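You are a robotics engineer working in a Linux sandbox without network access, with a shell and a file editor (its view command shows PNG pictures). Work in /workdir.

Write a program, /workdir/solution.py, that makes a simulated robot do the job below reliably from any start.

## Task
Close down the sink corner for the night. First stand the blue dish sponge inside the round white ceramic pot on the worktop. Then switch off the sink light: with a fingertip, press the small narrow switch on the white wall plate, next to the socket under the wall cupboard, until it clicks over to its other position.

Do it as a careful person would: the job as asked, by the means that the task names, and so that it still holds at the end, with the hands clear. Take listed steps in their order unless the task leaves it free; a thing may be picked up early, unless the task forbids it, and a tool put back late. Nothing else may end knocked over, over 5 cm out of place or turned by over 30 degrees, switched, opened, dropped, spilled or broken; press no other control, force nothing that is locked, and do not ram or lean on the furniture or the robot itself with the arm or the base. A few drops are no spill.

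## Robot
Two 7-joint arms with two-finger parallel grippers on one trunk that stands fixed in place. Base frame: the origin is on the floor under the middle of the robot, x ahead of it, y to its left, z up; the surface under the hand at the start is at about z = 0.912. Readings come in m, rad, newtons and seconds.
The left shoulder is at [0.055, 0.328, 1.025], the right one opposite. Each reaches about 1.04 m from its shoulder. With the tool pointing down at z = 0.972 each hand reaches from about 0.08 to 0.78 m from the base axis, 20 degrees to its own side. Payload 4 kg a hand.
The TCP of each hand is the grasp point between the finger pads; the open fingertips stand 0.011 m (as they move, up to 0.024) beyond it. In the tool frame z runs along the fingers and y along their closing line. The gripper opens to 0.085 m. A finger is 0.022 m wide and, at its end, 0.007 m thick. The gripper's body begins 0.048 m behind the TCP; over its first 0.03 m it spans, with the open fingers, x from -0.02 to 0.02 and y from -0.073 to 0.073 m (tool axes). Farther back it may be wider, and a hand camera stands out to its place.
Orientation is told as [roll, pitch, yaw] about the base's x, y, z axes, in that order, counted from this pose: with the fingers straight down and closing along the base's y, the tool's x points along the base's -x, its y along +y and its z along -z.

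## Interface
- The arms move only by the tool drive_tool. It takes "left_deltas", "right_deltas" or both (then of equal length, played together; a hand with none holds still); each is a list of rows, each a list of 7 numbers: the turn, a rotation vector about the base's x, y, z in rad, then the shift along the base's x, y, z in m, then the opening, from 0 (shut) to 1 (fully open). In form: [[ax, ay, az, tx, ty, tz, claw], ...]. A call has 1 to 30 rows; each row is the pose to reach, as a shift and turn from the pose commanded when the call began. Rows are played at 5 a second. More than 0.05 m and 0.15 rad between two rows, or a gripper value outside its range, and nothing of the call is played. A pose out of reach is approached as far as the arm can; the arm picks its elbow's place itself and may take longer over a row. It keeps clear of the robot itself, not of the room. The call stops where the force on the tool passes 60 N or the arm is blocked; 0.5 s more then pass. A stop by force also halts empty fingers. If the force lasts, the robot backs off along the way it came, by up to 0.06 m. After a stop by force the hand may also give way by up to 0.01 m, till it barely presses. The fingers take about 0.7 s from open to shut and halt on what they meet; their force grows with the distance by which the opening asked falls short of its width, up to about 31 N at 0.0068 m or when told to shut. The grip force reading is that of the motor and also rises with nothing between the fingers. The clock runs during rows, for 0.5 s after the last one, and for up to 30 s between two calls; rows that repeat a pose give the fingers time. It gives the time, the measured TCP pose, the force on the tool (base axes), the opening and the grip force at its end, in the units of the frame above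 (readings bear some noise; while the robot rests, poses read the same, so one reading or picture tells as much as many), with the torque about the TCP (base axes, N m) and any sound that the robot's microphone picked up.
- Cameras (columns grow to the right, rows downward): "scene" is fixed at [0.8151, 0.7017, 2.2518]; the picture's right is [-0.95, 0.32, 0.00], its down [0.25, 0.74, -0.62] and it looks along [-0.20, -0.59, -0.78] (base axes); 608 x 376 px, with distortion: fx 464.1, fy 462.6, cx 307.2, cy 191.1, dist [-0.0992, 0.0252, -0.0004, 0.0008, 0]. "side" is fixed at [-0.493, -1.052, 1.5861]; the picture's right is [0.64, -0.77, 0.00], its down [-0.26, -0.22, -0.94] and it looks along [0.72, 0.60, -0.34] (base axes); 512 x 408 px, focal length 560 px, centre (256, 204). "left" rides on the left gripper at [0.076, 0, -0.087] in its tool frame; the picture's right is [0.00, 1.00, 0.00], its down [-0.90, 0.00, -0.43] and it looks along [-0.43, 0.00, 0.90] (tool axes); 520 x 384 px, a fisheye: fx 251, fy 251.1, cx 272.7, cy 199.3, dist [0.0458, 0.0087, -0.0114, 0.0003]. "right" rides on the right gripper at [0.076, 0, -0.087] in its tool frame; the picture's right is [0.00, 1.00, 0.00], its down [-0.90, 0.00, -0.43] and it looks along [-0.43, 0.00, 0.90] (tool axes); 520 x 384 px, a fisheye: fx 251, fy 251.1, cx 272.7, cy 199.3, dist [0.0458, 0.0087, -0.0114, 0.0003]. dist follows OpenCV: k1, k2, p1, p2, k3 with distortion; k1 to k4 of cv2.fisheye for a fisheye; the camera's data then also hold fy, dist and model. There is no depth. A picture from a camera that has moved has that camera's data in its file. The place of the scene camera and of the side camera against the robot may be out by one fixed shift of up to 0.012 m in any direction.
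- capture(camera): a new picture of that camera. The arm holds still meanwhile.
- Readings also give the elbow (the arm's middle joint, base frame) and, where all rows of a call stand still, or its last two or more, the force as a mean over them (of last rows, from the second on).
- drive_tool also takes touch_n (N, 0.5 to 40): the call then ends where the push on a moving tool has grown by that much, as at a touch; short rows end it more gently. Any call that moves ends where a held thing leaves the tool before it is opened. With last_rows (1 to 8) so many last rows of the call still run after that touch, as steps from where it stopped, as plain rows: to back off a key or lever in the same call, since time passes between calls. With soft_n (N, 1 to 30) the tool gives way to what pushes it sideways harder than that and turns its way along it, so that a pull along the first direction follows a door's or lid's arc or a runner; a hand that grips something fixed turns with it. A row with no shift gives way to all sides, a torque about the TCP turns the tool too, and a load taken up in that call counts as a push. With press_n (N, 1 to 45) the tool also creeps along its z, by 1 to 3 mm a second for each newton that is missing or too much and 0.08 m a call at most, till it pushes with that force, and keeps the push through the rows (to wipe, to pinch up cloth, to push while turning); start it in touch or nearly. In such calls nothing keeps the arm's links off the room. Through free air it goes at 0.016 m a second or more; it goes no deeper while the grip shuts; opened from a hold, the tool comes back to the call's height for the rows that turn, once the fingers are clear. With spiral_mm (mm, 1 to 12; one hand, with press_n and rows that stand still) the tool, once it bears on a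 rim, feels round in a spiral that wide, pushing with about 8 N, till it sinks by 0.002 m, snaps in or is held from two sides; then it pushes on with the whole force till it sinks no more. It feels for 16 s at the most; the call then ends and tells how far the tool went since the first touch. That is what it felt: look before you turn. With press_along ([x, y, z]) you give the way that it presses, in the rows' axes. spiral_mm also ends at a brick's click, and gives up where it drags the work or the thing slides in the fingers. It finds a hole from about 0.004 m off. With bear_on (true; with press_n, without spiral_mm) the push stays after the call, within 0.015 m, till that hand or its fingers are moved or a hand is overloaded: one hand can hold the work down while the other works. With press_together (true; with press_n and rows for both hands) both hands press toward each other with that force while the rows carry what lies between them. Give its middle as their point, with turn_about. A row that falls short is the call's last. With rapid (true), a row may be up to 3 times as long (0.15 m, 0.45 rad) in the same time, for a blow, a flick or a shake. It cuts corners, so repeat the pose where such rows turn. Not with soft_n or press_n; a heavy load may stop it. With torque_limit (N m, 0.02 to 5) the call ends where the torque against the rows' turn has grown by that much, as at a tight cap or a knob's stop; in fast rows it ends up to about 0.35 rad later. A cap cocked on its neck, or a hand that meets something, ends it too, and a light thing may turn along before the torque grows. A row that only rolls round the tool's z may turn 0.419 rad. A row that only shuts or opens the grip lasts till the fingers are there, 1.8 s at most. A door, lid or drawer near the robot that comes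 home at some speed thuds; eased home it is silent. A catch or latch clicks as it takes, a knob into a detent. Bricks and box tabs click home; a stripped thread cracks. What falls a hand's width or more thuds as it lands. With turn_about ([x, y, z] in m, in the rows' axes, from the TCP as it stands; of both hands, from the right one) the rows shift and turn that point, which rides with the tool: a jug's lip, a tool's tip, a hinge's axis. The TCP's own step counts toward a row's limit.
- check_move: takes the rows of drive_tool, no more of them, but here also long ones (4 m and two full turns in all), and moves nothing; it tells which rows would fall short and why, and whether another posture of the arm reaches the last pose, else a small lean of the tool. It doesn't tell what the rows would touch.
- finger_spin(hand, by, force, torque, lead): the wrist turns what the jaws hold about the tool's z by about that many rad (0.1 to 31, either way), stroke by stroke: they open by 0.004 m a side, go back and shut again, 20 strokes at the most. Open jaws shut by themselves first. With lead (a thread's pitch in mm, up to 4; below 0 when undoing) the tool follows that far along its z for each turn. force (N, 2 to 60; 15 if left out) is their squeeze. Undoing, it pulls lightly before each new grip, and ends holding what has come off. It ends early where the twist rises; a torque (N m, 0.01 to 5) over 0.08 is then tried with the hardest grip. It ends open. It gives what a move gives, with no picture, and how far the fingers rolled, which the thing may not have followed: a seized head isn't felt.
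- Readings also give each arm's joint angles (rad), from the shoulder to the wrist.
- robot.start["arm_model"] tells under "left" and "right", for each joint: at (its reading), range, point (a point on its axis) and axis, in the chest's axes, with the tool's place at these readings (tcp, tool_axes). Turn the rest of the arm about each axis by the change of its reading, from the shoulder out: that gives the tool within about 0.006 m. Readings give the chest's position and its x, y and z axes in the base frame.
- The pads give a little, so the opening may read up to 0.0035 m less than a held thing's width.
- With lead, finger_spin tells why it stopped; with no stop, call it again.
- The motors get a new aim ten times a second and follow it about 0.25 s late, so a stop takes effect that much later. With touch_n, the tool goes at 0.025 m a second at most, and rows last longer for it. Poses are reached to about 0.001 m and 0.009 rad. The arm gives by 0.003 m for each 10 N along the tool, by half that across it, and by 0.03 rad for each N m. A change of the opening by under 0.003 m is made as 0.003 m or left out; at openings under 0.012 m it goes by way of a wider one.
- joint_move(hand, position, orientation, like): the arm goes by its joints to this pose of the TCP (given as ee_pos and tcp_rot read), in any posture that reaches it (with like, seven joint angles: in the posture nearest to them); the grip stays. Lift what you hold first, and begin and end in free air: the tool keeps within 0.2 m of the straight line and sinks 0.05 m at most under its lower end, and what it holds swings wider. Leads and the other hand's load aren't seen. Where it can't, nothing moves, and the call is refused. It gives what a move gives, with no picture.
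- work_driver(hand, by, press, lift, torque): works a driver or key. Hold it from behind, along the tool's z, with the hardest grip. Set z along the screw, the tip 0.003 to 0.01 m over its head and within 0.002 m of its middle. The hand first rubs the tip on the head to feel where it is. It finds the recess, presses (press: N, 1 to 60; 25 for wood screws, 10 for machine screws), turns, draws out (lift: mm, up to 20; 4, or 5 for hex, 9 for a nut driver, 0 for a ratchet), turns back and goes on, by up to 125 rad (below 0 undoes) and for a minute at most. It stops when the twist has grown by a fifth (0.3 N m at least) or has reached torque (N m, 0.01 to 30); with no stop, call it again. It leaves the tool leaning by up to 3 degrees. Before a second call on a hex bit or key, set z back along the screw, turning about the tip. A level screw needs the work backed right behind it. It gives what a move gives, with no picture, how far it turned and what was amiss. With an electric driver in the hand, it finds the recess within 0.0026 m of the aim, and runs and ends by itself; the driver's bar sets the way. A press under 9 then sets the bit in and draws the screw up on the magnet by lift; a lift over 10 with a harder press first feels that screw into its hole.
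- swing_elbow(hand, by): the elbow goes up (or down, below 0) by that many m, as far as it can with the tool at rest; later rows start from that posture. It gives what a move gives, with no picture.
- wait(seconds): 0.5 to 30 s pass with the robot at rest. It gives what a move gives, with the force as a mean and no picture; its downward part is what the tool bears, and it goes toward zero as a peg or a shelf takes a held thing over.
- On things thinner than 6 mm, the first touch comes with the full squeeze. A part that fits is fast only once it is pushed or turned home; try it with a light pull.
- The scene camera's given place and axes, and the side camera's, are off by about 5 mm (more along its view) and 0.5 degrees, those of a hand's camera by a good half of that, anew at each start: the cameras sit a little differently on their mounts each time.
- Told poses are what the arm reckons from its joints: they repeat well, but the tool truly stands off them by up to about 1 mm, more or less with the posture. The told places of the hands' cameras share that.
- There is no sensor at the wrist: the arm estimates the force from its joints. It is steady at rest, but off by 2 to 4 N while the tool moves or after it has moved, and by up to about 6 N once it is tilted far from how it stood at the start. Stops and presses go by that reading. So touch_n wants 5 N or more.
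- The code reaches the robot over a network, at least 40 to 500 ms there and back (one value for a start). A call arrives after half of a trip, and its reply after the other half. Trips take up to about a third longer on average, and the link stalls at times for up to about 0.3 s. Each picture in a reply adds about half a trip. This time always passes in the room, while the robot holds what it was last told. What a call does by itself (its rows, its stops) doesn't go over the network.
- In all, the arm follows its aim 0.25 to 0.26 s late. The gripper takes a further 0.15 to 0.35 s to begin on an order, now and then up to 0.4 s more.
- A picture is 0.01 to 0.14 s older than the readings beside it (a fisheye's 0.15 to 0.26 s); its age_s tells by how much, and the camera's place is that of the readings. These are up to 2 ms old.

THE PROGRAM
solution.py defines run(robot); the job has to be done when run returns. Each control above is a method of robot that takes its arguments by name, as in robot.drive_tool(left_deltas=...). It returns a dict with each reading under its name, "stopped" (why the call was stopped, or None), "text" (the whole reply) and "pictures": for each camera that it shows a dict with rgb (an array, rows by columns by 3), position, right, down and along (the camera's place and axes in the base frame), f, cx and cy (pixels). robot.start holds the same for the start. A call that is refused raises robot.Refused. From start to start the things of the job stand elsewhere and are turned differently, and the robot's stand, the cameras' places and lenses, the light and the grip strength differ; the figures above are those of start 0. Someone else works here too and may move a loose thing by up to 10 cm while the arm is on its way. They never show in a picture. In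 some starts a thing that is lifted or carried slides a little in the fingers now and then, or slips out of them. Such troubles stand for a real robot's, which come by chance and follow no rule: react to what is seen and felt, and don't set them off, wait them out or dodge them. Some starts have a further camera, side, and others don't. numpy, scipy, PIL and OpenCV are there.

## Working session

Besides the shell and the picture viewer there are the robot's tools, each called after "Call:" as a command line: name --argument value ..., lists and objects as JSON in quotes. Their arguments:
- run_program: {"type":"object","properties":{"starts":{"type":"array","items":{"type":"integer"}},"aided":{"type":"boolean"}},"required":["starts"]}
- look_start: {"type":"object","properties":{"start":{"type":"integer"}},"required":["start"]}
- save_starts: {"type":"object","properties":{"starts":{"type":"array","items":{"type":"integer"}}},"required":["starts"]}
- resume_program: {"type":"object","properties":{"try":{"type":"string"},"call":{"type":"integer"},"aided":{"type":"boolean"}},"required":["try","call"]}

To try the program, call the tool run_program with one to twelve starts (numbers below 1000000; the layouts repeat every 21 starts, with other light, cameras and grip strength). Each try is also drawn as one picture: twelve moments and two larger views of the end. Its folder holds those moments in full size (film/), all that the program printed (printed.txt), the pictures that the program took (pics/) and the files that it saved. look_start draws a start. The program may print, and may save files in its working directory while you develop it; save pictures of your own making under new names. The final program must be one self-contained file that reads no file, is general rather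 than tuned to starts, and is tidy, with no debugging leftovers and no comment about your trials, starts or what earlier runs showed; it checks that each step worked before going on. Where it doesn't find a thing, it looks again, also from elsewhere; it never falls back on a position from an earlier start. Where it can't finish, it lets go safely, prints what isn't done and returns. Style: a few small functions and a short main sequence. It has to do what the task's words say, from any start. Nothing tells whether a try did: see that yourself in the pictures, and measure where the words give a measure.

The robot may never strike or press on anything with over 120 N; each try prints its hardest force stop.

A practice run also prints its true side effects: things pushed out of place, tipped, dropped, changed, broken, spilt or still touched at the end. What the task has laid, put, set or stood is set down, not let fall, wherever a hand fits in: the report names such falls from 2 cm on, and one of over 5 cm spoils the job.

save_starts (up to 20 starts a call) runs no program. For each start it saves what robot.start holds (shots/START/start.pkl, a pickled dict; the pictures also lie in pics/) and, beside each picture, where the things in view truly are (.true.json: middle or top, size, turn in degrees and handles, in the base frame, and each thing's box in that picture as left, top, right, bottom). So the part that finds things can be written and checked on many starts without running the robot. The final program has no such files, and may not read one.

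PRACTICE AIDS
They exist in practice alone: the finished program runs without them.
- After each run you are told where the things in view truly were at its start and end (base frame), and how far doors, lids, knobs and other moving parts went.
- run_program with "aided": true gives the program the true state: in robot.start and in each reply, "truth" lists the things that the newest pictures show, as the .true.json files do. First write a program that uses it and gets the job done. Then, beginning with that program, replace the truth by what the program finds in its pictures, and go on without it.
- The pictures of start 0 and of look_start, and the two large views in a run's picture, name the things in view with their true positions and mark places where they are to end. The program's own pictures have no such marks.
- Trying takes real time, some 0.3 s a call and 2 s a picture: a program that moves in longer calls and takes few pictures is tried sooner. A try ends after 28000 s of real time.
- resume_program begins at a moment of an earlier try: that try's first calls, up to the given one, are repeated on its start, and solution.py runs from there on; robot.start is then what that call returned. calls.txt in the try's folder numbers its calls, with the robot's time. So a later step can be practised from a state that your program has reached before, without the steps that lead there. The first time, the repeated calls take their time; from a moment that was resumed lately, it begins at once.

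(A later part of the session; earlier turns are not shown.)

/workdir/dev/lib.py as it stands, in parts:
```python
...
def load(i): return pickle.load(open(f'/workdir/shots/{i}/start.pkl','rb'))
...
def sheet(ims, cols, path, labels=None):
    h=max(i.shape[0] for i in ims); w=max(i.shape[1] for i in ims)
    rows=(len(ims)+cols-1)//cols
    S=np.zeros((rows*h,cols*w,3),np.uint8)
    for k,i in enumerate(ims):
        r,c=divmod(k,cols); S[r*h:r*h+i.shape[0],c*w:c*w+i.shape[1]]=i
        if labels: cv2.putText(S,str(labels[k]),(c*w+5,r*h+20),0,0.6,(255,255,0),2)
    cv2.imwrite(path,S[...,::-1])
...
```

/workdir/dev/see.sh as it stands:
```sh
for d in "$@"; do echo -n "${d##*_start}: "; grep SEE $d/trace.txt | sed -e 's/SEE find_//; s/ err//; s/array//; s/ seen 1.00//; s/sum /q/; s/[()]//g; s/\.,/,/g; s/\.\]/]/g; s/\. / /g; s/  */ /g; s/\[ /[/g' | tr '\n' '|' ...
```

Call:
run_program --starts '[57,58,59,60,61,62,64,73,75,76,70,71]' --aided true

```text
start 57: the program ran to its end; ended at 95 s after 43 calls; force stops 0; side effects: none; picture: runs/009_start57/film.png
truly, at the start (base frame, m): dish sponge middle [0.595, -0.411, 0.958]; sink light switch middle [0.977, -0.411, 1.197], turned to 25.0 degrees (shut -25.0, open 25.0); sponge pot middle [0.444, -0.519, 0.964], turned -58.0 degrees; faucet spout middle [0.702, 0.273, 1.171], turned to 0.0 degrees (shut -10.0, open 85.0); left tip-out tray middle [0.294, 0.374, 0.774], turned to -0.0 degrees (shut 0.0, open 42.0); paper towel roll middle [0.415, 0.695, 1.051], turned -84.0 degrees; right tip-out tray middle [0.342, -0.103, 0.774], turned to -0.0 degrees (shut 0.0, open 42.0); top kitchen drawer middle [0.558, -0.498, 0.764], slid to 0.0 (shut 0.0, open 0.36); dish soap pump middle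 [0.813, 0.412, 1.17], slid to -0.0 (shut 0.0, open 0.016)
truly, at the end (base frame, m): dish sponge middle [0.444, -0.52, 0.994]; sink light switch middle [0.977, -0.411, 1.188], turned to -25.0 degrees (shut -25.0, open 25.0); faucet spout middle [0.702, 0.273, 1.171], turned to 0.0 degrees (shut -10.0, open 85.0); left tip-out tray middle [0.294, 0.374, 0.774], turned to -0.0 degrees (shut 0.0, open 42.0); paper towel roll middle [0.415, 0.695, 1.051], turned -84.0 degrees; kettle lid middle [0.806, -0.857, 1.083], turned -76.0 degrees; stove kettle middle [0.803, -0.843, 1.058], turned -76.0 degrees; dish soap pump middle [0.813, 0.412, 1.17], slid to -0.0 (shut 0.0, open 0.016)
truly, parts that move: sink light switch turns from -25 (shut) to 25 (open) degrees: 25 at the start, -25 to 25 on the way, -25 at the end; faucet spout turns from -10 (shut) to 85 (open) degrees: 0 at the start, 0 to 0 on the way, 0 at the end; left tip-out tray turns from 0 (shut) to 42 (open) degrees: -0 at the start, -0 to -0 on the way, -0 at the end; right tip-out tray turns from 0 (shut) to 42 (open) degrees: -0 at the start, -0 to -0 on the way, -0 at the end; top kitchen drawer slides from 0 (shut) to 360 (open) mm: 0 at the start, 0 to 0 on the way, 0 at the end; dish soap pump slides from 0 (shut) to 16 (open) mm: -0 at the start, -0 to -0 on the way, -0 at the end; front left burner knob turns from 0 (shut) to 160 (open) degrees: 0 at the start, 0 to 0 on the way, 0 at the end
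Done: the sponge stands in the pot and the switch has clicked over.

start 58: the program ran to its end; ended at 93 s after 40 calls; force stops 0; side effects: none; picture: runs/009_start58/film.png
truly, at the start (base frame, m): dish sponge middle [0.493, -0.045, 0.958]; sponge pot top [0.623, -0.101, 0.948], turned 168.0 degrees; sink light switch middle [0.884, -0.055, 1.197], turned to 25.0 degrees (shut -25.0, open 25.0); burner grate middle [0.409, -0.462, 0.931], turned -88.0 degrees; front left burner knob middle [0.25, -0.442, 0.832], turned to 0.0 degrees (shut 0.0, open 160.0); kettle lid middle [0.682, -0.488, 1.083], turned -80.0 degrees; stove kettle middle [0.679, -0.474, 1.058], turned -80.0 degrees; right tip-out tray middle [0.273, 0.297, 0.774], turned to -0.0 degrees (shut 0.0, open 42.0); rear left burner knob middle [0.252, -0.537, 0.832], turned to 0.0 degrees (shut 0.0, open 160.0); burner grate middle [0.679, -0.474, 0.931], turned -88.0 degrees; sponge pot middle [0.623, -0.101, 0.964], turned 168.0 degrees; faucet spout middle [0.659, 0.646, 1.171], turned to 0.0 degrees (shut -10.0, open 85.0); top kitchen drawer middle [0.46, -0.113, 0.764], slid to 0.0 (shut 0.0, open 0.36)
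truly, at the end (base frame, m): dish sponge middle [0.622, -0.1, 0.994]; sponge pot top [0.623, -0.101, 0.948], turned 168.0 degrees; sink light switch middle [0.884, -0.055, 1.188], turned to -25.0 degrees (shut -25.0, open 25.0); sponge pot middle [0.623, -0.101, 0.964], turned 168.0 degrees; kettle lid middle [0.682, -0.488, 1.083], turned -80.0 degrees; stove kettle middle [0.679, -0.474, 1.058], turned -80.0 degrees
truly, parts that move: sink light switch turns from -25 (shut) to 25 (open) degrees: 25 at the start, -25 to 25 on the way, -25 at the end; front left burner knob turns from 0 (shut) to 160 (open) degrees: 0 at the start, 0 to 0 on the way, 0 at the end; right tip-out tray turns from 0 (shut) to 42 (open) degrees: -0 at the start, -0 to -0 on the way, -0 at the end; rear left burner knob turns from 0 (shut) to 160 (open) degrees: 0 at the start, 0 to 0 on the way, 0 at the end; faucet spout turns from -10 (shut) to 85 (open) degrees: 0 at the start, 0 to 0 on the way, 0 at the end; top kitchen drawer slides from 0 (shut) to 360 (open) mm: 0 at the start, 0 to 0 on the way, 0 at the end
Done: the sponge stands in the pot and the switch has clicked over.

start 59: the program ran to its end; ended at 96 s after 43 calls; force stops 0; side effects: none; picture: runs/009_start59/film.png
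truly, at the start (base frame, m): dish sponge middle [0.574, 0.047, 0.958]; sponge pot top [0.566, 0.219, 0.948], turned -167.0 degrees; sink light switch middle [0.97, 0.142, 1.197], turned to 25.0 degrees (shut -25.0, open 25.0); burner grate middle [0.482, -0.249, 0.931], turned -90.0 degrees; sponge pot middle [0.566, 0.219, 0.964], turned -167.0 degrees; rear left burner knob middle [0.323, -0.319, 0.832], turned to 0.0 degrees (shut 0.0, open 160.0); front left burner knob middle [0.323, -0.224, 0.832], turned to 0.0 degrees (shut 0.0, open 160.0); oven knob middle [0.322, -0.458, 0.832], turned to 0.0 degrees (shut 0.0, open 270.0); kettle lid middle [0.753, -0.285, 1.083], turned -82.0 degrees; burner grate middle [0.479, -0.669, 0.931], turned -90.0 degrees; right tip-out tray middle [0.371, 0.514, 0.774], turned to -0.0 degrees (shut 0.0, open 42.0); stove kettle middle [0.751, -0.27, 1.058], turned -82.0 degrees; rear right burner knob middle [0.321, -0.597, 0.832], turned to 0.0 degrees (shut 0.0, open 160.0); burner grate middle [0.751, -0.27, 0.931], turned -90.0 degrees
truly, at the end (base frame, m): dish sponge middle [0.567, 0.218, 0.994]; sink light switch middle [0.97, 0.142, 1.188], turned to -25.0 degrees (shut -25.0, open 25.0); sponge pot middle [0.566, 0.219, 0.964], turned -167.0 degrees; rear right burner knob middle [0.321, -0.597, 0.832], turned to 0.0 degrees (shut 0.0, open 160.0); front right burner knob middle [0.321, -0.692, 0.832], turned to 0.0 degrees (shut 0.0, open 160.0); oven knob middle [0.322, -0.458, 0.832], turned to 0.0 degrees (shut 0.0, open 270.0); burner grate middle [0.479, -0.669, 0.931], turned -90.0 degrees; kettle lid middle [0.753, -0.285, 1.083], turned -82.0 degrees; stove kettle middle [0.751, -0.27, 1.058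], turned -82.0 degrees
truly, parts that move: sink light switch turns from -25 (shut) to 25 (open) degrees: 25 at the start, -25 to 25 on the way, -25 at the end; rear left burner knob turns from 0 (shut) to 160 (open) degrees: 0 at the start, 0 to 0 on the way, 0 at the end; front left burner knob turns from 0 (shut) to 160 (open) degrees: 0 at the start, 0 to 0 on the way, 0 at the end; oven knob turns from 0 (shut) to 270 (open) degrees: 0 at the start, 0 to 0 on the way, 0 at the end; right tip-out tray turns from 0 (shut) to 42 (open) degrees: -0 at the start, -0 to -0 on the way, -0 at the end; rear right burner knob turns from 0 (shut) to 160 (open) degrees: 0 at the start, 0 to 0 on the way, 0 at the end; front right burner knob turns from 0 (shut) to 160 (open) degrees: 0 at the start, 0 to 0 on the way, 0 at the end; top kitchen drawer slides from 0 (shut) to 360 (open) mm: 0 at the start, 0 to 0 on the way, 0 at the end
Done: the sponge stands in the pot and the switch has clicked over.

start 60: the program ran to its end; ended at 105 s after 40 calls; force stops 0; side effects: none; picture: runs/009_start60/film.png
truly, at the start (base frame, m): dish sponge middle [0.442, 0.011, 0.958]; sink light switch middle [1.007, 0.027, 1.197], turned to 25.0 degrees (shut -25.0, open 25.0); burner grate middle [0.51, -0.352, 0.931], turned -92.0 degrees; front left burner knob middle [0.352, -0.324, 0.832], turned to 0.0 degrees (shut 0.0, open 160.0); rear left burner knob middle [0.349, -0.419, 0.832], turned to 0.0 degrees (shut 0.0, open 160.0); right tip-out tray middle [0.416, 0.413, 0.774], turned to -0.0 degrees (shut 0.0, open 42.0); oven knob middle [0.345, -0.558, 0.832], turned to 0.0 degrees (shut 0.0, open 270.0); kettle lid middle [0.781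, -0.394, 1.083], turned -84.0 degrees; stove kettle middle [0.779, -0.38, 1.058], turned -84.0 degrees; burner grate middle [0.779, -0.38, 0.931], turned -92.0 degrees
truly, at the end (base frame, m): dish sponge middle [0.882, 0.111, 0.994]; sponge pot top [0.878, 0.109, 0.948], turned -68.0 degrees; sink light switch middle [1.007, 0.027, 1.197], turned to 25.0 degrees (shut -25.0, open 25.0); sponge pot middle [0.878, 0.109, 0.964], turned -68.0 degrees; oven knob middle [0.345, -0.558, 0.832], turned to 0.0 degrees (shut 0.0, open 270.0); rear right burner knob middle [0.341, -0.697, 0.832], turned to 0.0 degrees (shut 0.0, open 160.0); front right burner knob middle [0.339, -0.792, 0.832], turned to 0.0 degrees (shut 0.0, open 160.0); rear left burner knob middle [0.349, -0.419, 0.832], turned to 0.0 degrees (shut 0.0, open 160.0)
truly, parts that move: sink light switch turns from -25 (shut) to 25 (open) degrees: 25 at the start, 25 to 25 on the way, 25 at the end; front left burner knob turns from 0 (shut) to 160 (open) degrees: 0 at the start, 0 to 0 on the way, 0 at the end; rear left burner knob turns from 0 (shut) to 160 (open) degrees: 0 at the start, 0 to 0 on the way, 0 at the end; right tip-out tray turns from 0 (shut) to 42 (open) degrees: -0 at the start, -0 to -0 on the way, -0 at the end; oven knob turns from 0 (shut) to 270 (open) degrees: 0 at the start, 0 to 0 on the way, 0 at the end; rear right burner knob turns from 0 (shut) to 160 (open) degrees: 0 at the start, 0 to 0 on the way, 0 at the end; front right burner knob turns from 0 (shut) to 160 (open) degrees: 0 at the start, 0 to 0 on the way, 0 at the end; top kitchen drawer slides from 0 (shut) to 360 (open) mm: 0 at the start, 0 to 0 on the way, 0 at the end
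Not done: the sponge isn't in the pot and the light isn't switched off, because the pot isn't seen.

start 61: the program ran to its end; ended at 96 s after 39 calls; force stops 0; side effects: none; picture: runs/009_start61/film.png
truly, at the start (base frame, m): dish sponge middle [0.528, -0.034, 0.958]; sponge pot top [0.534, 0.242, 0.948], turned -26.0 degrees; sink light switch middle [1.0, 0.125, 1.197], turned to 25.0 degrees (shut -25.0, open 25.0); burner grate middle [0.516, -0.27, 0.931], turned -90.0 degrees; sponge pot middle [0.534, 0.242, 0.964], turned -26.0 degrees; rear left burner knob middle [0.358, -0.342, 0.832], turned to 0.0 degrees (shut 0.0, open 160.0); front left burner knob middle [0.357, -0.247, 0.832], turned to 0.0 degrees (shut 0.0, open 160.0); oven knob middle [0.358, -0.481, 0.832], turned to 0.0 degrees (shut 0.0, open 270.0); right tip-out tray middle [0.397, 0.492, 0.774], turned to -0.0 degrees (shut 0.0, open 42.0); rear right burner knob middle [0.359, -0.62, 0.832], turned to 0.0 degrees (shut 0.0, open 160.0); kettle lid middle [0.788, -0.303, 1.083], turned -82.0 degrees; burner grate middle [0.518, -0.69, 0.931], turned -90.0 degrees; stove kettle middle [0.786, -0.289, 1.058], turned -82.0 degrees
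truly, at the end (base frame, m): dish sponge middle [0.534, 0.241, 0.994]; sponge pot top [0.534, 0.242, 0.948], turned -26.0 degrees; sink light switch middle [1.0, 0.125, 1.188], turned to -25.0 degrees (shut -25.0, open 25.0); rear right burner knob middle [0.359, -0.62, 0.832], turned to 0.0 degrees (shut 0.0, open 160.0); front right burner knob middle [0.359, -0.715, 0.832], turned to 0.0 degrees (shut 0.0, open 160.0); sponge pot middle [0.534, 0.242, 0.964], turned -26.0 degrees; oven knob middle [0.358, -0.481, 0.832], turned to 0.0 degrees (shut 0.0, open 270.0); kettle lid middle [0.788, -0.303, 1.083], turned -82.0 degrees; stove kettle middle [0.786, -0.289, 1.058], turned -82.0 degrees
truly, parts that move: sink light switch turns from -25 (shut) to 25 (open) degrees: 25 at the start, -25 to 25 on the way, -25 at the end; rear left burner knob turns from 0 (shut) to 160 (open) degrees: 0 at the start, 0 to 0 on the way, 0 at the end; front left burner knob turns from 0 (shut) to 160 (open) degrees: 0 at the start, 0 to 0 on the way, 0 at the end; oven knob turns from 0 (shut) to 270 (open) degrees: 0 at the start, 0 to 0 on the way, 0 at the end; right tip-out tray turns from 0 (shut) to 42 (open) degrees: -0 at the start, -0 to -0 on the way, -0 at the end; rear right burner knob turns from 0 (shut) to 160 (open) degrees: 0 at the start, 0 to 0 on the way, 0 at the end; front right burner knob turns from 0 (shut) to 160 (open) degrees: 0 at the start, 0 to 0 on the way, 0 at the end; top kitchen drawer slides from 0 (shut) to 360 (open) mm: 0 at the start, 0 to 0 on the way, 0 at the end
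Done: the sponge stands in the pot and the switch has clicked over.

start 62: the program ran to its end; ended at 77 s after 38 calls; force stops 0; side effects: none; picture: runs/009_start62/film.png
truly, at the start (base frame, m): dish sponge middle [0.276, -0.526, 0.958]; sponge pot top [0.693, -0.451, 0.948], turned 81.0 degrees; sink light switch middle [0.798, -0.559, 1.197], turned to 25.0 degrees (shut -25.0, open 25.0); paper towel roll middle [0.438, 0.625, 1.051], turned -94.0 degrees; faucet spout middle [0.642, 0.161, 1.171], turned to 0.0 degrees (shut -10.0, open 85.0); left tip-out tray middle [0.257, 0.329, 0.774], turned to -0.0 degrees (shut 0.0, open 42.0); sponge pot middle [0.693, -0.451, 0.964], turned 81.0 degrees; dish soap pump middle [0.774, 0.28, 1.17], slid to -0.0 (shut 0.0, open 0.016); right tip-out tray middle [0.224, -0.149, 0.774], turned to -0.0 degrees (shut 0.0, open 42.0); dish soap bottle middle [0.785, 0.279, 1.03], turned -94.0 degrees; top kitchen drawer middle [0.371, -0.575, 0.764], slid to 0.0 (shut 0.0, open 0.36)
truly, at the end (base frame, m): dish sponge middle [0.698, -0.45, 0.994]; sponge pot top [0.693, -0.451, 0.948], turned 81.0 degrees; sink light switch middle [0.798, -0.559, 1.188], turned to -25.0 degrees (shut -25.0, open 25.0); sponge pot middle [0.693, -0.451, 0.964], turned 81.0 degrees; paper towel roll middle [0.438, 0.625, 1.051], turned -94.0 degrees; faucet spout middle [0.642, 0.161, 1.171], turned to 0.0 degrees (shut -10.0, open 85.0); left tip-out tray middle [0.257, 0.329, 0.774], turned to -0.0 degrees (shut 0.0, open 42.0); dish soap pump middle [0.774, 0.28, 1.17], slid to -0.0 (shut 0.0, open 0.016); dish soap bottle middle [0.785, 0.279, 1.03], turned -94.0 degrees
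truly, parts that move: sink light switch turns from -25 (shut) to 25 (open) degrees: 25 at the start, -25 to 25 on the way, -25 at the end; faucet spout turns from -10 (shut) to 85 (open) degrees: 0 at the start, 0 to 0 on the way, 0 at the end; left tip-out tray turns from 0 (shut) to 42 (open) degrees: -0 at the start, -0 to -0 on the way, -0 at the end; dish soap pump slides from 0 (shut) to 16 (open) mm: -0 at the start, -0 to -0 on the way, -0 at the end; right tip-out tray turns from 0 (shut) to 42 (open) degrees: -0 at the start, -0 to -0 on the way, -0 at the end; top kitchen drawer slides from 0 (shut) to 360 (open) mm: 0 at the start, 0 to 0 on the way, 0 at the end
Done: the sponge stands in the pot and the switch has clicked over.

start 64: the program ran to its end; ended at 84 s after 39 calls; force stops 0; side effects: none; picture: runs/009_start64/film.png
truly, at the start (base frame, m): dish sponge middle [0.387, 0.079, 0.958]; sink light switch middle [0.967, 0.129, 1.197], turned to 25.0 degrees (shut -25.0, open 25.0); burner grate middle [0.478, -0.26, 0.931], turned -90.0 degrees; rear left burner knob middle [0.319, -0.33, 0.832], turned to 0.0 degrees (shut 0.0, open 160.0); front left burner knob middle [0.32, -0.235, 0.832], turned to 0.0 degrees (shut 0.0, open 160.0); oven knob middle [0.318, -0.469, 0.832], turned to 0.0 degrees (shut 0.0, open 270.0); kettle lid middle [0.75, -0.297, 1.083], turned -82.0 degrees; stove kettle middle [0.748, -0.282, 1.058], turned -82.0 degrees; right tip-out tray middle [0.369, 0.503, 0.774], turned to -0.0 degrees (shut 0.0, open 42.0); burner grate middle [0.474, -0.68, 0.931], turned -90.0 degrees; rear right burner knob middle [0.317, -0.608, 0.832], turned to 0.0 degrees (shut 0.0, open 160.0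); burner grate middle [0.748, -0.282, 0.931], turned -90.0 degrees
truly, at the end (base frame, m): dish sponge middle [0.652, 0.007, 0.994]; sink light switch middle [0.967, 0.129, 1.188], turned to -25.0 degrees (shut -25.0, open 25.0); sponge pot middle [0.65, 0.008, 0.964], turned 52.0 degrees; rear right burner knob middle [0.317, -0.608, 0.832], turned to 0.0 degrees (shut 0.0, open 160.0); front right burner knob middle [0.316, -0.703, 0.832], turned to 0.0 degrees (shut 0.0, open 160.0); oven knob middle [0.318, -0.469, 0.832], turned to 0.0 degrees (shut 0.0, open 270.0); burner grate middle [0.474, -0.68, 0.931], turned -90.0 degrees; kettle lid middle [0.75, -0.297, 1.083], turned -82.0 degrees; stove kettle middle [0.748, -0.282, 1.058], turned -82.0 degrees
truly, parts that move: sink light switch turns from -25 (shut) to 25 (open) degrees: 25 at the start, -25 to 25 on the way, -25 at the end; rear left burner knob turns from 0 (shut) to 160 (open) degrees: 0 at the start, 0 to 0 on the way, 0 at the end; front left burner knob turns from 0 (shut) to 160 (open) degrees: 0 at the start, 0 to 0 on the way, 0 at the end; oven knob turns from 0 (shut) to 270 (open) degrees: 0 at the start, 0 to 0 on the way, 0 at the end; right tip-out tray turns from 0 (shut) to 42 (open) degrees: -0 at the start, -0 to -0 on the way, -0 at the end; rear right burner knob turns from 0 (shut) to 160 (open) degrees: 0 at the start, 0 to 0 on the way, 0 at the end; front right burner knob turns from 0 (shut) to 160 (open) degrees: 0 at the start, 0 to 0 on the way, 0 at the end; top kitchen drawer slides from 0 (shut) to 360 (open) mm: 0 at the start, 0 to 0 on the way, 0 at the end
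Done: the sponge stands in the pot and the switch has clicked over.

start 73: the program ran to its end; ended at 80 s after 39 calls; force stops 0; side effects: none; picture: runs/009_start73/film.png
truly, at the start (base frame, m): dish sponge middle [0.609, -0.519, 0.958]; sponge pot top [0.541, -0.301, 0.948], turned 119.0 degrees; sink light switch middle [0.988, -0.417, 1.197], turned to 25.0 degrees (shut -25.0, open 25.0); left tip-out tray middle [0.368, 0.418, 0.774], turned to -0.0 degrees (shut 0.0, open 42.0); front left burner knob middle [0.352, -0.8, 0.832], turned to 0.0 degrees (shut 0.0, open 160.0); faucet spout middle [0.767, 0.286, 1.171], turned to 0.0 degrees (shut -10.0, open 85.0); burner grate middle [0.511, -0.821, 0.931], turned -89.0 degrees; rear left burner knob middle [0.354, -0.895, 0.832], turned to 0.0 degrees (shut 0.0, open 160.0)
truly, at the end (base frame, m): dish sponge middle [0.544, -0.301, 0.994]; sponge pot top [0.541, -0.301, 0.948], turned 119.0 degrees; sink light switch middle [0.988, -0.417, 1.188], turned to -25.0 degrees (shut -25.0, open 25.0); left tip-out tray middle [0.368, 0.418, 0.774], turned to -0.0 degrees (shut 0.0, open 42.0); sponge pot middle [0.541, -0.301, 0.964], turned 119.0 degrees; faucet spout middle [0.767, 0.286, 1.171], turned to 0.0 degrees (shut -10.0, open 85.0); kettle lid middle [0.784, -0.849, 1.083], turned -81.0 degrees; stove kettle middle [0.781, -0.835, 1.058], turned -81.0 degrees
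truly, parts that move: sink light switch turns from -25 (shut) to 25 (open) degrees: 25 at the start, -25 to 25 on the way, -25 at the end; left tip-out tray turns from 0 (shut) to 42 (open) degrees: -0 at the start, -0 to -0 on the way, -0 at the end; front left burner knob turns from 0 (shut) to 160 (open) degrees: 0 at the start, 0 to 0 on the way, 0 at the end; faucet spout turns from -10 (shut) to 85 (open) degrees: 0 at the start, 0 to 0 on the way, 0 at the end; rear left burner knob turns from 0 (shut) to 160 (open) degrees: 0 at the start, 0 to 0 on the way, 0 at the end; top kitchen drawer slides from 0 (shut) to 360 (open) mm: 0 at the start, 0 to 0 on the way, 0 at the end; second kitchen drawer slides from 0 (shut) to 360 (open) mm: 0 at the start, 0 to 0 on the way, 0 at the end; right tip-out tray turns from 0 (shut) to 42 (open) degrees: -0 at the start, -0 to -0 on the way, -0 at the end
Done: the sponge stands in the pot and the switch has clicked over.

start 75: the program ran to its end; ended at 82 s after 38 calls; force stops 0; side effects: none; picture: runs/009_start75/film.png
truly, at the start (base frame, m): dish sponge middle [0.49, -0.313, 0.958]; sink light switch middle [0.863, -0.35, 1.197], turned to 25.0 degrees (shut -25.0, open 25.0); faucet spout middle [0.629, 0.348, 1.171], turned to 0.0 degrees (shut -10.0, open 85.0); sponge pot middle [0.587, -0.51, 0.964], turned 23.0 degrees; top kitchen drawer middle [0.439, -0.413, 0.764], slid to 0.0 (shut 0.0, open 0.36); dish soap pump middle [0.748, 0.481, 1.17], slid to -0.0 (shut 0.0, open 0.016); left tip-out tray middle [0.228, 0.474, 0.774], turned to -0.0 degrees (shut 0.0, open 42.0); faucet lever middle [0.754, 0.213, 0.996], turned to 0.0 degrees (shut 0.0, open 50.0);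 dish soap bottle middle [0.758, 0.482, 1.03], turned -88.0 degrees
truly, at the end (base frame, m): dish sponge middle [0.585, -0.51, 0.994]; sink light switch middle [0.863, -0.35, 1.188], turned to -25.0 degrees (shut -25.0, open 25.0); sponge pot middle [0.587, -0.51, 0.964], turned 23.0 degrees; paper towel roll middle [0.394, 0.788, 1.051], turned -88.0 degrees; left tip-out tray middle [0.228, 0.474, 0.774], turned to -0.0 degrees (shut 0.0, open 42.0); kettle lid middle [0.666, -0.786, 1.083], turned -80.0 degrees; stove kettle middle [0.663, -0.772, 1.058], turned -80.0 degrees
truly, parts that move: sink light switch turns from -25 (shut) to 25 (open) degrees: 25 at the start, -25 to 25 on the way, -25 at the end; faucet spout turns from -10 (shut) to 85 (open) degrees: 0 at the start, 0 to 0 on the way, 0 at the end; top kitchen drawer slides from 0 (shut) to 360 (open) mm: 0 at the start, 0 to 0 on the way, 0 at the end; dish soap pump slides from 0 (shut) to 16 (open) mm: -0 at the start, -0 to -0 on the way, -0 at the end; left tip-out tray turns from 0 (shut) to 42 (open) degrees: -0 at the start, -0 to -0 on the way, -0 at the end; faucet lever turns from 0 (shut) to 50 (open) degrees: 0 at the start, 0 to 0 on the way, 0 at the end; second kitchen drawer slides from 0 (shut) to 360 (open) mm: 0 at the start, 0 to 0 on the way, 0 at the end
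Done: the sponge stands in the pot and the switch has clicked over.

start 76: the program ran to its end; ended at 103 s after 47 calls; force stops 0; side effects: none; picture: runs/009_start76/film.png
truly, at the start (base frame, m): dish sponge middle [0.585, -0.172, 0.958]; sink light switch middle [1.041, -0.079, 1.197], turned to 25.0 degrees (shut -25.0, open 25.0); burner grate middle [0.568, -0.488, 0.931], turned -88.0 degrees; front left burner knob middle [0.409, -0.469, 0.832], turned to 0.0 degrees (shut 0.0, open 160.0); right tip-out tray middle [0.428, 0.27, 0.774], turned to -0.0 degrees (shut 0.0, open 42.0); rear left burner knob middle [0.412, -0.564, 0.832], turned to 0.0 degrees (shut 0.0, open 160.0); stove kettle middle [0.839, -0.499, 1.058], turned -80.0 degrees; burner grate middle [0.839, -0.499, 0.931], turned -88.0 degrees; top kitchen drawer middle [0.617, -0.138, 0.764], slid to 0.0 (shut 0.0, open 0.36)
truly, at the end (base frame, m): dish sponge middle [0.964, -0.116, 0.994]; sink light switch middle [1.041, -0.079, 1.188], turned to -25.0 degrees (shut -25.0, open 25.0); sponge pot middle [0.964, -0.117, 0.964], turned -139.0 degrees; stove kettle middle [0.839, -0.499, 1.058], turned -80.0 degrees
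truly, parts that move: sink light switch turns from -25 (shut) to 25 (open) degrees: 25 at the start, -25 to 25 on the way, -25 at the end; front left burner knob turns from 0 (shut) to 160 (open) degrees: 0 at the start, 0 to 0 on the way, 0 at the end; right tip-out tray turns from 0 (shut) to 42 (open) degrees: -0 at the start, -0 to -0 on the way, -0 at the end; rear left burner knob turns from 0 (shut) to 160 (open) degrees: 0 at the start, 0 to 0 on the way, 0 at the end; top kitchen drawer slides from 0 (shut) to 360 (open) mm: 0 at the start, 0 to 0 on the way, 0 at the end; second kitchen drawer slides from 0 (shut) to 360 (open) mm: 0 at the start, 0 to 0 on the way, 0 at the end
Done: the sponge stands in the pot and the switch has clicked over.

start 70: the program ran to its end; ended at 91 s after 38 calls; force stops 0; side effects: none; picture: runs/009_start70/film.png
truly, at the start (base frame, m): dish sponge middle [0.213, -0.63, 0.958]; sponge pot top [0.712, -0.473, 0.948], turned 95.0 degrees; sink light switch middle [0.809, -0.561, 1.197], turned to 25.0 degrees (shut -25.0, open 25.0); paper towel roll middle [0.386, 0.592, 1.051], turned -90.0 degrees; faucet spout middle [0.6, 0.145, 1.171], turned to 0.0 degrees (shut -10.0, open 85.0); dish soap pump middle [0.723, 0.273, 1.17], slid to -0.0 (shut 0.0, open 0.016); dish soap bottle middle [0.734, 0.273, 1.03], turned -90.0 degrees; dishwasher tablet middle [0.617, 0.564, 0.919], turned -66.0 degrees; left tip-out tray middle [0.203, 0.284, 0.774], turned to -0.0 degrees (shut 0.0, open 42.0); sponge pot middle [0.712, -0.473, 0.964], turned 95.0 degrees; right tip-out tray middle [0.206, -0.196, 0.774], turned to -0.0 degrees (shut 0.0, open 42.0); dishwasher tablet middle [0.629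, 0.609, 0.919], turned -78.0 degrees
truly, at the end (base frame, m): dish sponge middle [0.714, -0.472, 0.994]; sponge pot top [0.712, -0.473, 0.948], turned 95.0 degrees; sink light switch middle [0.809, -0.561, 1.197], turned to 25.0 degrees (shut -25.0, open 25.0); paper towel roll middle [0.386, 0.592, 1.051], turned -90.0 degrees; faucet spout middle [0.6, 0.145, 1.171], turned to 0.0 degrees (shut -10.0, open 85.0); dish soap pump middle [0.723, 0.273, 1.17], slid to -0.0 (shut 0.0, open 0.016); top kitchen drawer middle [0.384, -0.609, 0.764], slid to 0.0 (shut 0.0, open 0.36); sponge pot middle [0.712, -0.473, 0.964], turned 95.0 degrees; dish soap bottle middle [0.734, 0.273, 1.03], turned -90.0 degrees; dishwasher tablet middle [0.617, 0.564, 0.919], turned -66.0 degrees; left tip-out tray middle [0.203, 0.284, 0.774], turned to -0.0 degrees (shut 0.0, open 42.0); dishwasher tablet middle [0.629, 0.609, 0.919], turned -78.0 degrees
truly, parts that move: sink light switch turns from -25 (shut) to 25 (open) degrees: 25 at the start, 25 to 25 on the way, 25 at the end; faucet spout turns from -10 (shut) to 85 (open) degrees: 0 at the start, 0 to 0 on the way, 0 at the end; dish soap pump slides from 0 (shut) to 16 (open) mm: -0 at the start, -0 to -0 on the way, -0 at the end; left tip-out tray turns from 0 (shut) to 42 (open) degrees: -0 at the start, -0 to -0 on the way, -0 at the end; right tip-out tray turns from 0 (shut) to 42 (open) degrees: -0 at the start, -0 to -0 on the way, -0 at the end; top kitchen drawer slides from 0 (shut) to 360 (open) mm: 0 at the start, 0 to 0 on the way, 0 at the end; rear left burner knob turns from 0 (shut) to 160 (open) degrees: 0 at the start, 0 to 0 on the way, 0 at the end; second kitchen drawer slides from 0 (shut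) to 360 (open) mm: 0 at the start, 0 to 0 on the way, 0 at the end
Not done: the sponge isn't in the pot and the light isn't switched off, because the pot isn't seen.

start 71: the program ran to its end; ended at 91 s after 39 calls; force stops 0; side effects: none; picture: runs/009_start71/film.png
truly, at the start (base frame, m): dish sponge middle [0.36, -0.477, 0.958]; sink light switch middle [0.953, -0.361, 1.197], turned to 25.0 degrees (shut -25.0, open 25.0); sponge pot middle [0.555, -0.471, 0.964], turned 163.0 degrees; faucet spout middle [0.72, 0.337, 1.171], turned to 0.0 degrees (shut -10.0, open 85.0); left tip-out tray middle [0.319, 0.463, 0.774], turned to -0.0 degrees (shut 0.0, open 42.0); top kitchen drawer middle [0.53, -0.424, 0.764], slid to 0.0 (shut 0.0, open 0.36)
truly, at the end (base frame, m): dish sponge middle [0.556, -0.471, 0.994]; sink light switch middle [0.953, -0.361, 1.188], turned to -25.0 degrees (shut -25.0, open 25.0); sponge pot middle [0.555, -0.471, 0.964], turned 163.0 degrees; paper towel roll middle [0.471, 0.776, 1.051], turned -88.0 degrees; kettle lid middle [0.757, -0.797, 1.083], turned -80.0 degrees; stove kettle middle [0.754, -0.783, 1.058], turned -80.0 degrees
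truly, parts that move: sink light switch turns from -25 (shut) to 25 (open) degrees: 25 at the start, -25 to 25 on the way, -25 at the end; faucet spout turns from -10 (shut) to 85 (open) degrees: 0 at the start, 0 to 0 on the way, 0 at the end; left tip-out tray turns from 0 (shut) to 42 (open) degrees: -0 at the start, -0 to -0 on the way, -0 at the end; top kitchen drawer slides from 0 (shut) to 360 (open) mm: 0 at the start, 0 to 0 on the way, 0 at the end; front left burner knob turns from 0 (shut) to 160 (open) degrees: 0 at the start, 0 to 0 on the way, 0 at the end; rear left burner knob turns from 0 (shut) to 160 (open) degrees: 0 at the start, 0 to 0 on the way, 0 at the end; second kitchen drawer slides from 0 (shut) to 360 (open) mm: 0 at the start, 0 to 0 on the way, 0 at the end
Done: the sponge stands in the pot and the switch has clicked over.
```

```bash
cd /workdir && sed -i 's/s\/ err\/\/;/s\/SEE shows_sponge\/sh\/; s\/ err\/\/;/' dev/see.sh && bash dev/see.sh runs/009_* && cat > dev/pick.py <<'E'
import sys; sys.path.insert(0,'/workdir/dev')
from lib import *
ims=[];lab=[]
for a in sys.argv[2:]:
    n,ks=a.split(':'); d=sorted(glob.glob(f'/workdir/runs/*_start{n}'))[-1]; L=pickle.load(open(d+'/log.pkl','rb'))
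    for k in map(int,ks.split(',')):
        tag,cam,rep=L[k]; ims.append(rep['pictures'][cam]['rgb']); lab.append(f'{n}:{k} {tag[-28:]}')
sheet(ims,int(sys.argv[1]),'/workdir/dev/log.png',lab)
E
grep pic runs/009_start60/trace.txt | cut -c1-70
```

```text
57: kitchen [-11 -26] 66.389824|kitchen [-8 -9] 104.79791|pot [-1, -1], -1 1.87/1.0|sponge [1, 0, 0], 0 [2.0, 11.5, 7.1]|sh False -199 -35 171|pot [-1, -1], 2 1.26/1.0|sponge [1, -0, 0], -1 [1.0, 16.6, 8.1]|sh True -1 -1 2|pot [-0, -1], 1 1.96/1.0|pot [1, -1], 1 1.94/1.0|sponge None [9.8, 7.9, 7.3]|sh False -17 -18 -1|sponge [1, -12, -48], 3 [5.5, 11.2, 3.3]|sh True -6 -7 3|plate [0 -1 -1] q0.79|
58: kitchen [4 -3] 75.53115|kitchen [4 -1] 130.6409|pot [4, 3], -2 1.52/1.0|sponge [4, 3, 0], 1 [1.8, 14.1, 6.0]|sh False -133 -39 186|pot [3, -0], 0 1.40/1.0|sponge [0, 1, 0], 0 [1.6, 15.5, 7.2]|sh True -5 -3 3|pot [1, 1], 2 1.61/1.0|pot [0, 0], -2 1.87/0.9|sponge None [9.2, 10.2, 6.2]|sh True -11 -11 2|plate [2 2 0] q0.81|
59: kitchen [-4 2] 82.06733|kitchen [-4 2] 134.63231|pot [0, 0], 0 1.84/1.0|sponge [-0, -1, 0], 0 [1.6, 13.3, 5.6]|sh False -180 -21 203|pot [0, 3], 0 1.88/1.0|sponge [-2, -0, 0], 0 [0.5, 16.2, 7.6]|sh True -4 -3 1|pot [0, -1], 2 1.88/1.0|pot [-0, -0], 2 1.88/0.9|sponge None [11.6, 8.3, 7.8]|sh False -16 -21 -2|sponge [19, 13, -36], -8 [3.4, 10.2, 5.0]|sh True -12 -11 12|plate [-1 -1 -0] q0.81|
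60: kitchen [-16 1] 45.12571|kitchen [1 4] 98.93938|pot None 0.34/1.0|sponge [0, 0, 0], 0 [1.2, 18.0, 8.6]|pot [7, 6], -2 1.36/1.0|sh False None|pot None 0.80/1.0|sponge [-2, -0, 0], 0 [1.0, 7.4, 7.0]|sh True -3 -1 2|pot [1, 2], -1 1.72/1.0|pot None 0.47/1.0|sponge None [5.5, 4.3, 5.3]|pot None 0.38/1.0|sponge None [17.6, 11.6, 15.7]|pot None 0.28/1.0|sponge None [11.9, 7.3, 7.5]|pot None 0.56/1.0|sponge None [11.7, 5.2, 8.6]|pot None 0.45/1.0|sponge None [10.5, 8.4, 6.5]|pot None 0.50/1.0|sponge None [21.2, 15.9, 19.2]|pot None 0.74/0.9|sponge None [12.7, 8.2, 8.3]|
61: kitchen [-3 -3] 58.13012|kitchen [-3 -3] 110.536385|pot [1, 1], -1 1.90/1.0|sponge [-2, -3, 0], 1 [0.9, 8.7, 6.4]|sh False -317 19 381|pot [3, 4], -1 1.79/1.0|sponge [1, -1, 0], -1 [0.4, 16.0, 7.4]|sh True -4 -3 2|pot [1, -1], -1 1.92/1.0|pot [-0, -0], -1 1.88/0.9|sponge None [8.6, 10.2, 4.5]|sh True -8 -11 -1|plate [-0 0 2] q0.89|
62: kitchen [-19 -8] 45.93598|kitchen [0 6] 92.67756|pot [5, 4], -3 1.51/0.6|sponge [2, 1, 0], 0 [1.3, 18.5, 8.9]|sh False -561 4 745|pot None 0.75/1.0|sponge [0, 1, 0], 0 [1.2, 10.1, 7.1]|sh True -2 -1 3|pot [1, -0], -1 1.69/1.0|pot [-3, 1], -1 1.98/0.7|sponge None [6.8, 4.2, 6.4]|sh True -7 -5 5|plate [0 2 0] q0.78|
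64: kitchen [-7 4] 63.889904|kitchen [-7 2] 109.66157|pot [2, 0], 1 1.53/1.0|sponge [-2, -0, 0], 2 [1.2, 15.2, 7.3]|sh False -333 30 414|pot [1, 1], 2 1.13/1.0|sponge [-1, -0, 0], 0 [0.7, 12.7, 7.4]|sh True -2 -1 2|pot [1, 0], -1 1.66/1.0|pot [1, 1], -3 1.17/0.9|sponge None [8.9, 5.1, 7.3]|sh True -9 -11 -0|plate [0 1 0] q0.79|
70: kitchen [1 5] 46.02794|kitchen [4 5] 94.66528|pot None 0.51/1.0|sponge [-2, -1, 0], 0 [1.4, 14.9, 7.3]|pot [1, 1], -2 1.63/1.0|sh False None|pot [-2, 2], -2 1.03/1.0|sponge [-1, -1, 0], 0 [0.6, 6.8, 6.7]|sh True -1 -1 1|pot [-2, 0], -2 1.70/1.0|pot None 0.55/1.0|sponge None [5.4, 4.1, 5.0]|pot None 0.53/1.0|sponge None [16.2, 10.1, 14.1]|pot None 0.65/1.0|sponge None [12.6, 5.5, 8.2]|pot None 0.53/1.0|sponge None [11.8, 4.3, 8.8]|pot None 0.54/0.9|sponge None [11.5, 7.7, 7.0]|pot None 0.53/1.0|sponge None None|pot None 0.57/0.9|sponge None [12.6, 6.6, 8.1]|
71: kitchen [-12 -0] 57.611595|kitchen [-9 -8] 108.124435|pot [1, -1], 0 1.73/1.0|sponge [1, -0, 0], 0 [1.4, 14.0, 8.0]|sh False -203 -12 263|pot [-1, -0], -7 1.54/1.0|sponge [1, -0, 0], 0 [0.6, 16.1, 7.7]|sh True -4 -3 1|pot [2, -1], 0 1.85/1.0|pot [1, -1], -2 1.92/0.9|sponge None [7.8, 10.1, 4.1]|sh True -5 -7 -0|plate [2 0 0] q0.85|
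73: kitchen [-14 -22] 69.86029|kitchen [-14 3] 101.86041|pot [1, 2], 0 1.85/1.0|sponge [4, 1, 0], 0 [1.8, 11.1, 6.5]|sh False -242 14 295|pot [-1, 5], -2 1.88/1.0|sponge [0, 2, 0], 0 [0.8, 16.8, 8.1]|sh True -3 -2 3|pot [1, 2], -2 1.78/1.0|pot [0, 1], 0 1.99/0.9|sponge [5, 4, -48], -1 [6.8, 10.6, 3.4]|sh True -6 -5 3|plate [1 1 -1] q0.86|
75: kitchen [-5 6] 66.53861|kitchen [-5 6] 112.47522|pot [-3, 1], -1 1.28/1.0|sponge [-0, 1, 0], 1 [1.6, 11.1, 6.8]|sh False -244 -9 267|pot None 0.40/1.0|sponge [-1, -1, 0], 0 [1.5, 12.8, 4.2]|sh True -1 -0 1|pot [-3, 1], -1 1.84/1.0|pot [-8, 0], 6 1.66/0.8|sponge None [4.3, 9.6, 4.7]|sh True -7 -9 11|plate [-1 1 -1] q0.84|
76: kitchen [-6 0] 86.72869|kitchen [-3 0] 140.36705|pot None 0.38/1.0|sponge [1, -1, 0], -1 [1.6, 15.4, 7.8]|pot [1, 2], 1 0.95/1.0|sh False -545 -21 816|pot [-2, 4], 2 0.94/1.0|sponge [-1, 2, 0], 0 [0.8, 12.3, 3.5]|sh True -1 -1 1|pot [-2, 1], -4 1.50/1.0|pot [-7, -0], 6 1.71/0.8|sponge [19, 9, -36], 3 [3.6, 11.1, 4.0]|sh False -15 -16 12|sh False None|sh True -6 -4 60|plate [2 2 -1] q0.85|
  pic1 stow_sponge/look_at [0.442, 0.011, 0.958]
  pic2 stow_sponge/look_at [0.442, 0.011, 0.958]
  c8 37.7 stow_sponge/move_sponge/pick_up/close_in [0.567, 0.046, 1.14
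  c9 40.4 stow_sponge/move_sponge/pick_up/close_in [0.3932, -0.0403, 1
  pic3 stow_sponge/move_sponge/pick_up/close_in [0.442, 0.011, 0.958]
  c11 45.2 stow_sponge/move_sponge/pick_up [0.3915, -0.04, 1.1088] (46
  c12 48.0 stow_sponge/move_sponge/pick_up [0.4402, 0.0109, 1.0011] (4
  pic4 stow_sponge/move_sponge/pick_up [0.442, 0.011, 0.958]
  c14 50.5 stow_sponge/move_sponge/pick_up/grip [0.4402, 0.0111, 1.001
  pic5 stow_sponge/move_sponge/pick_up [0.442, 0.013, 0.957]
  c16 53.6 stow_sponge/move_sponge/pick_up [0.4401, 0.0106, 1.128] (47
  pic6 stow_sponge/move_sponge/put_in_pot/close_in [0.715, 0.053, 1.08
  pic7 stow_sponge/move_sponge/put_in_pot/set_down [0.882, 0.111, 0.99
  pic8 stow_sponge [0.882, 0.111, 0.994]
  pic9 stow_sponge/survey/<genexpr>/look_at [0.882, 0.111, 0.994]
  pic10 stow_sponge/survey/<genexpr>/look_at [0.882, 0.111, 0.994]
  pic11 stow_sponge/survey/<genexpr>/look_at [0.882, 0.111, 0.994]
  pic12 stow_sponge/survey/<genexpr>/look_at [0.882, 0.111, 0.994]
  pic13 stow_sponge/survey/<genexpr>/look_at [0.882, 0.111, 0.994]
  pic14 stow_sponge/survey/<genexpr>/look_at [0.882, 0.111, 0.994]
```

```bash
cd /workdir && python dev/pick.py 3 60:8,10,14 70:8,10,12 57:8 59:8 76:8
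```

```text
(no output)
```

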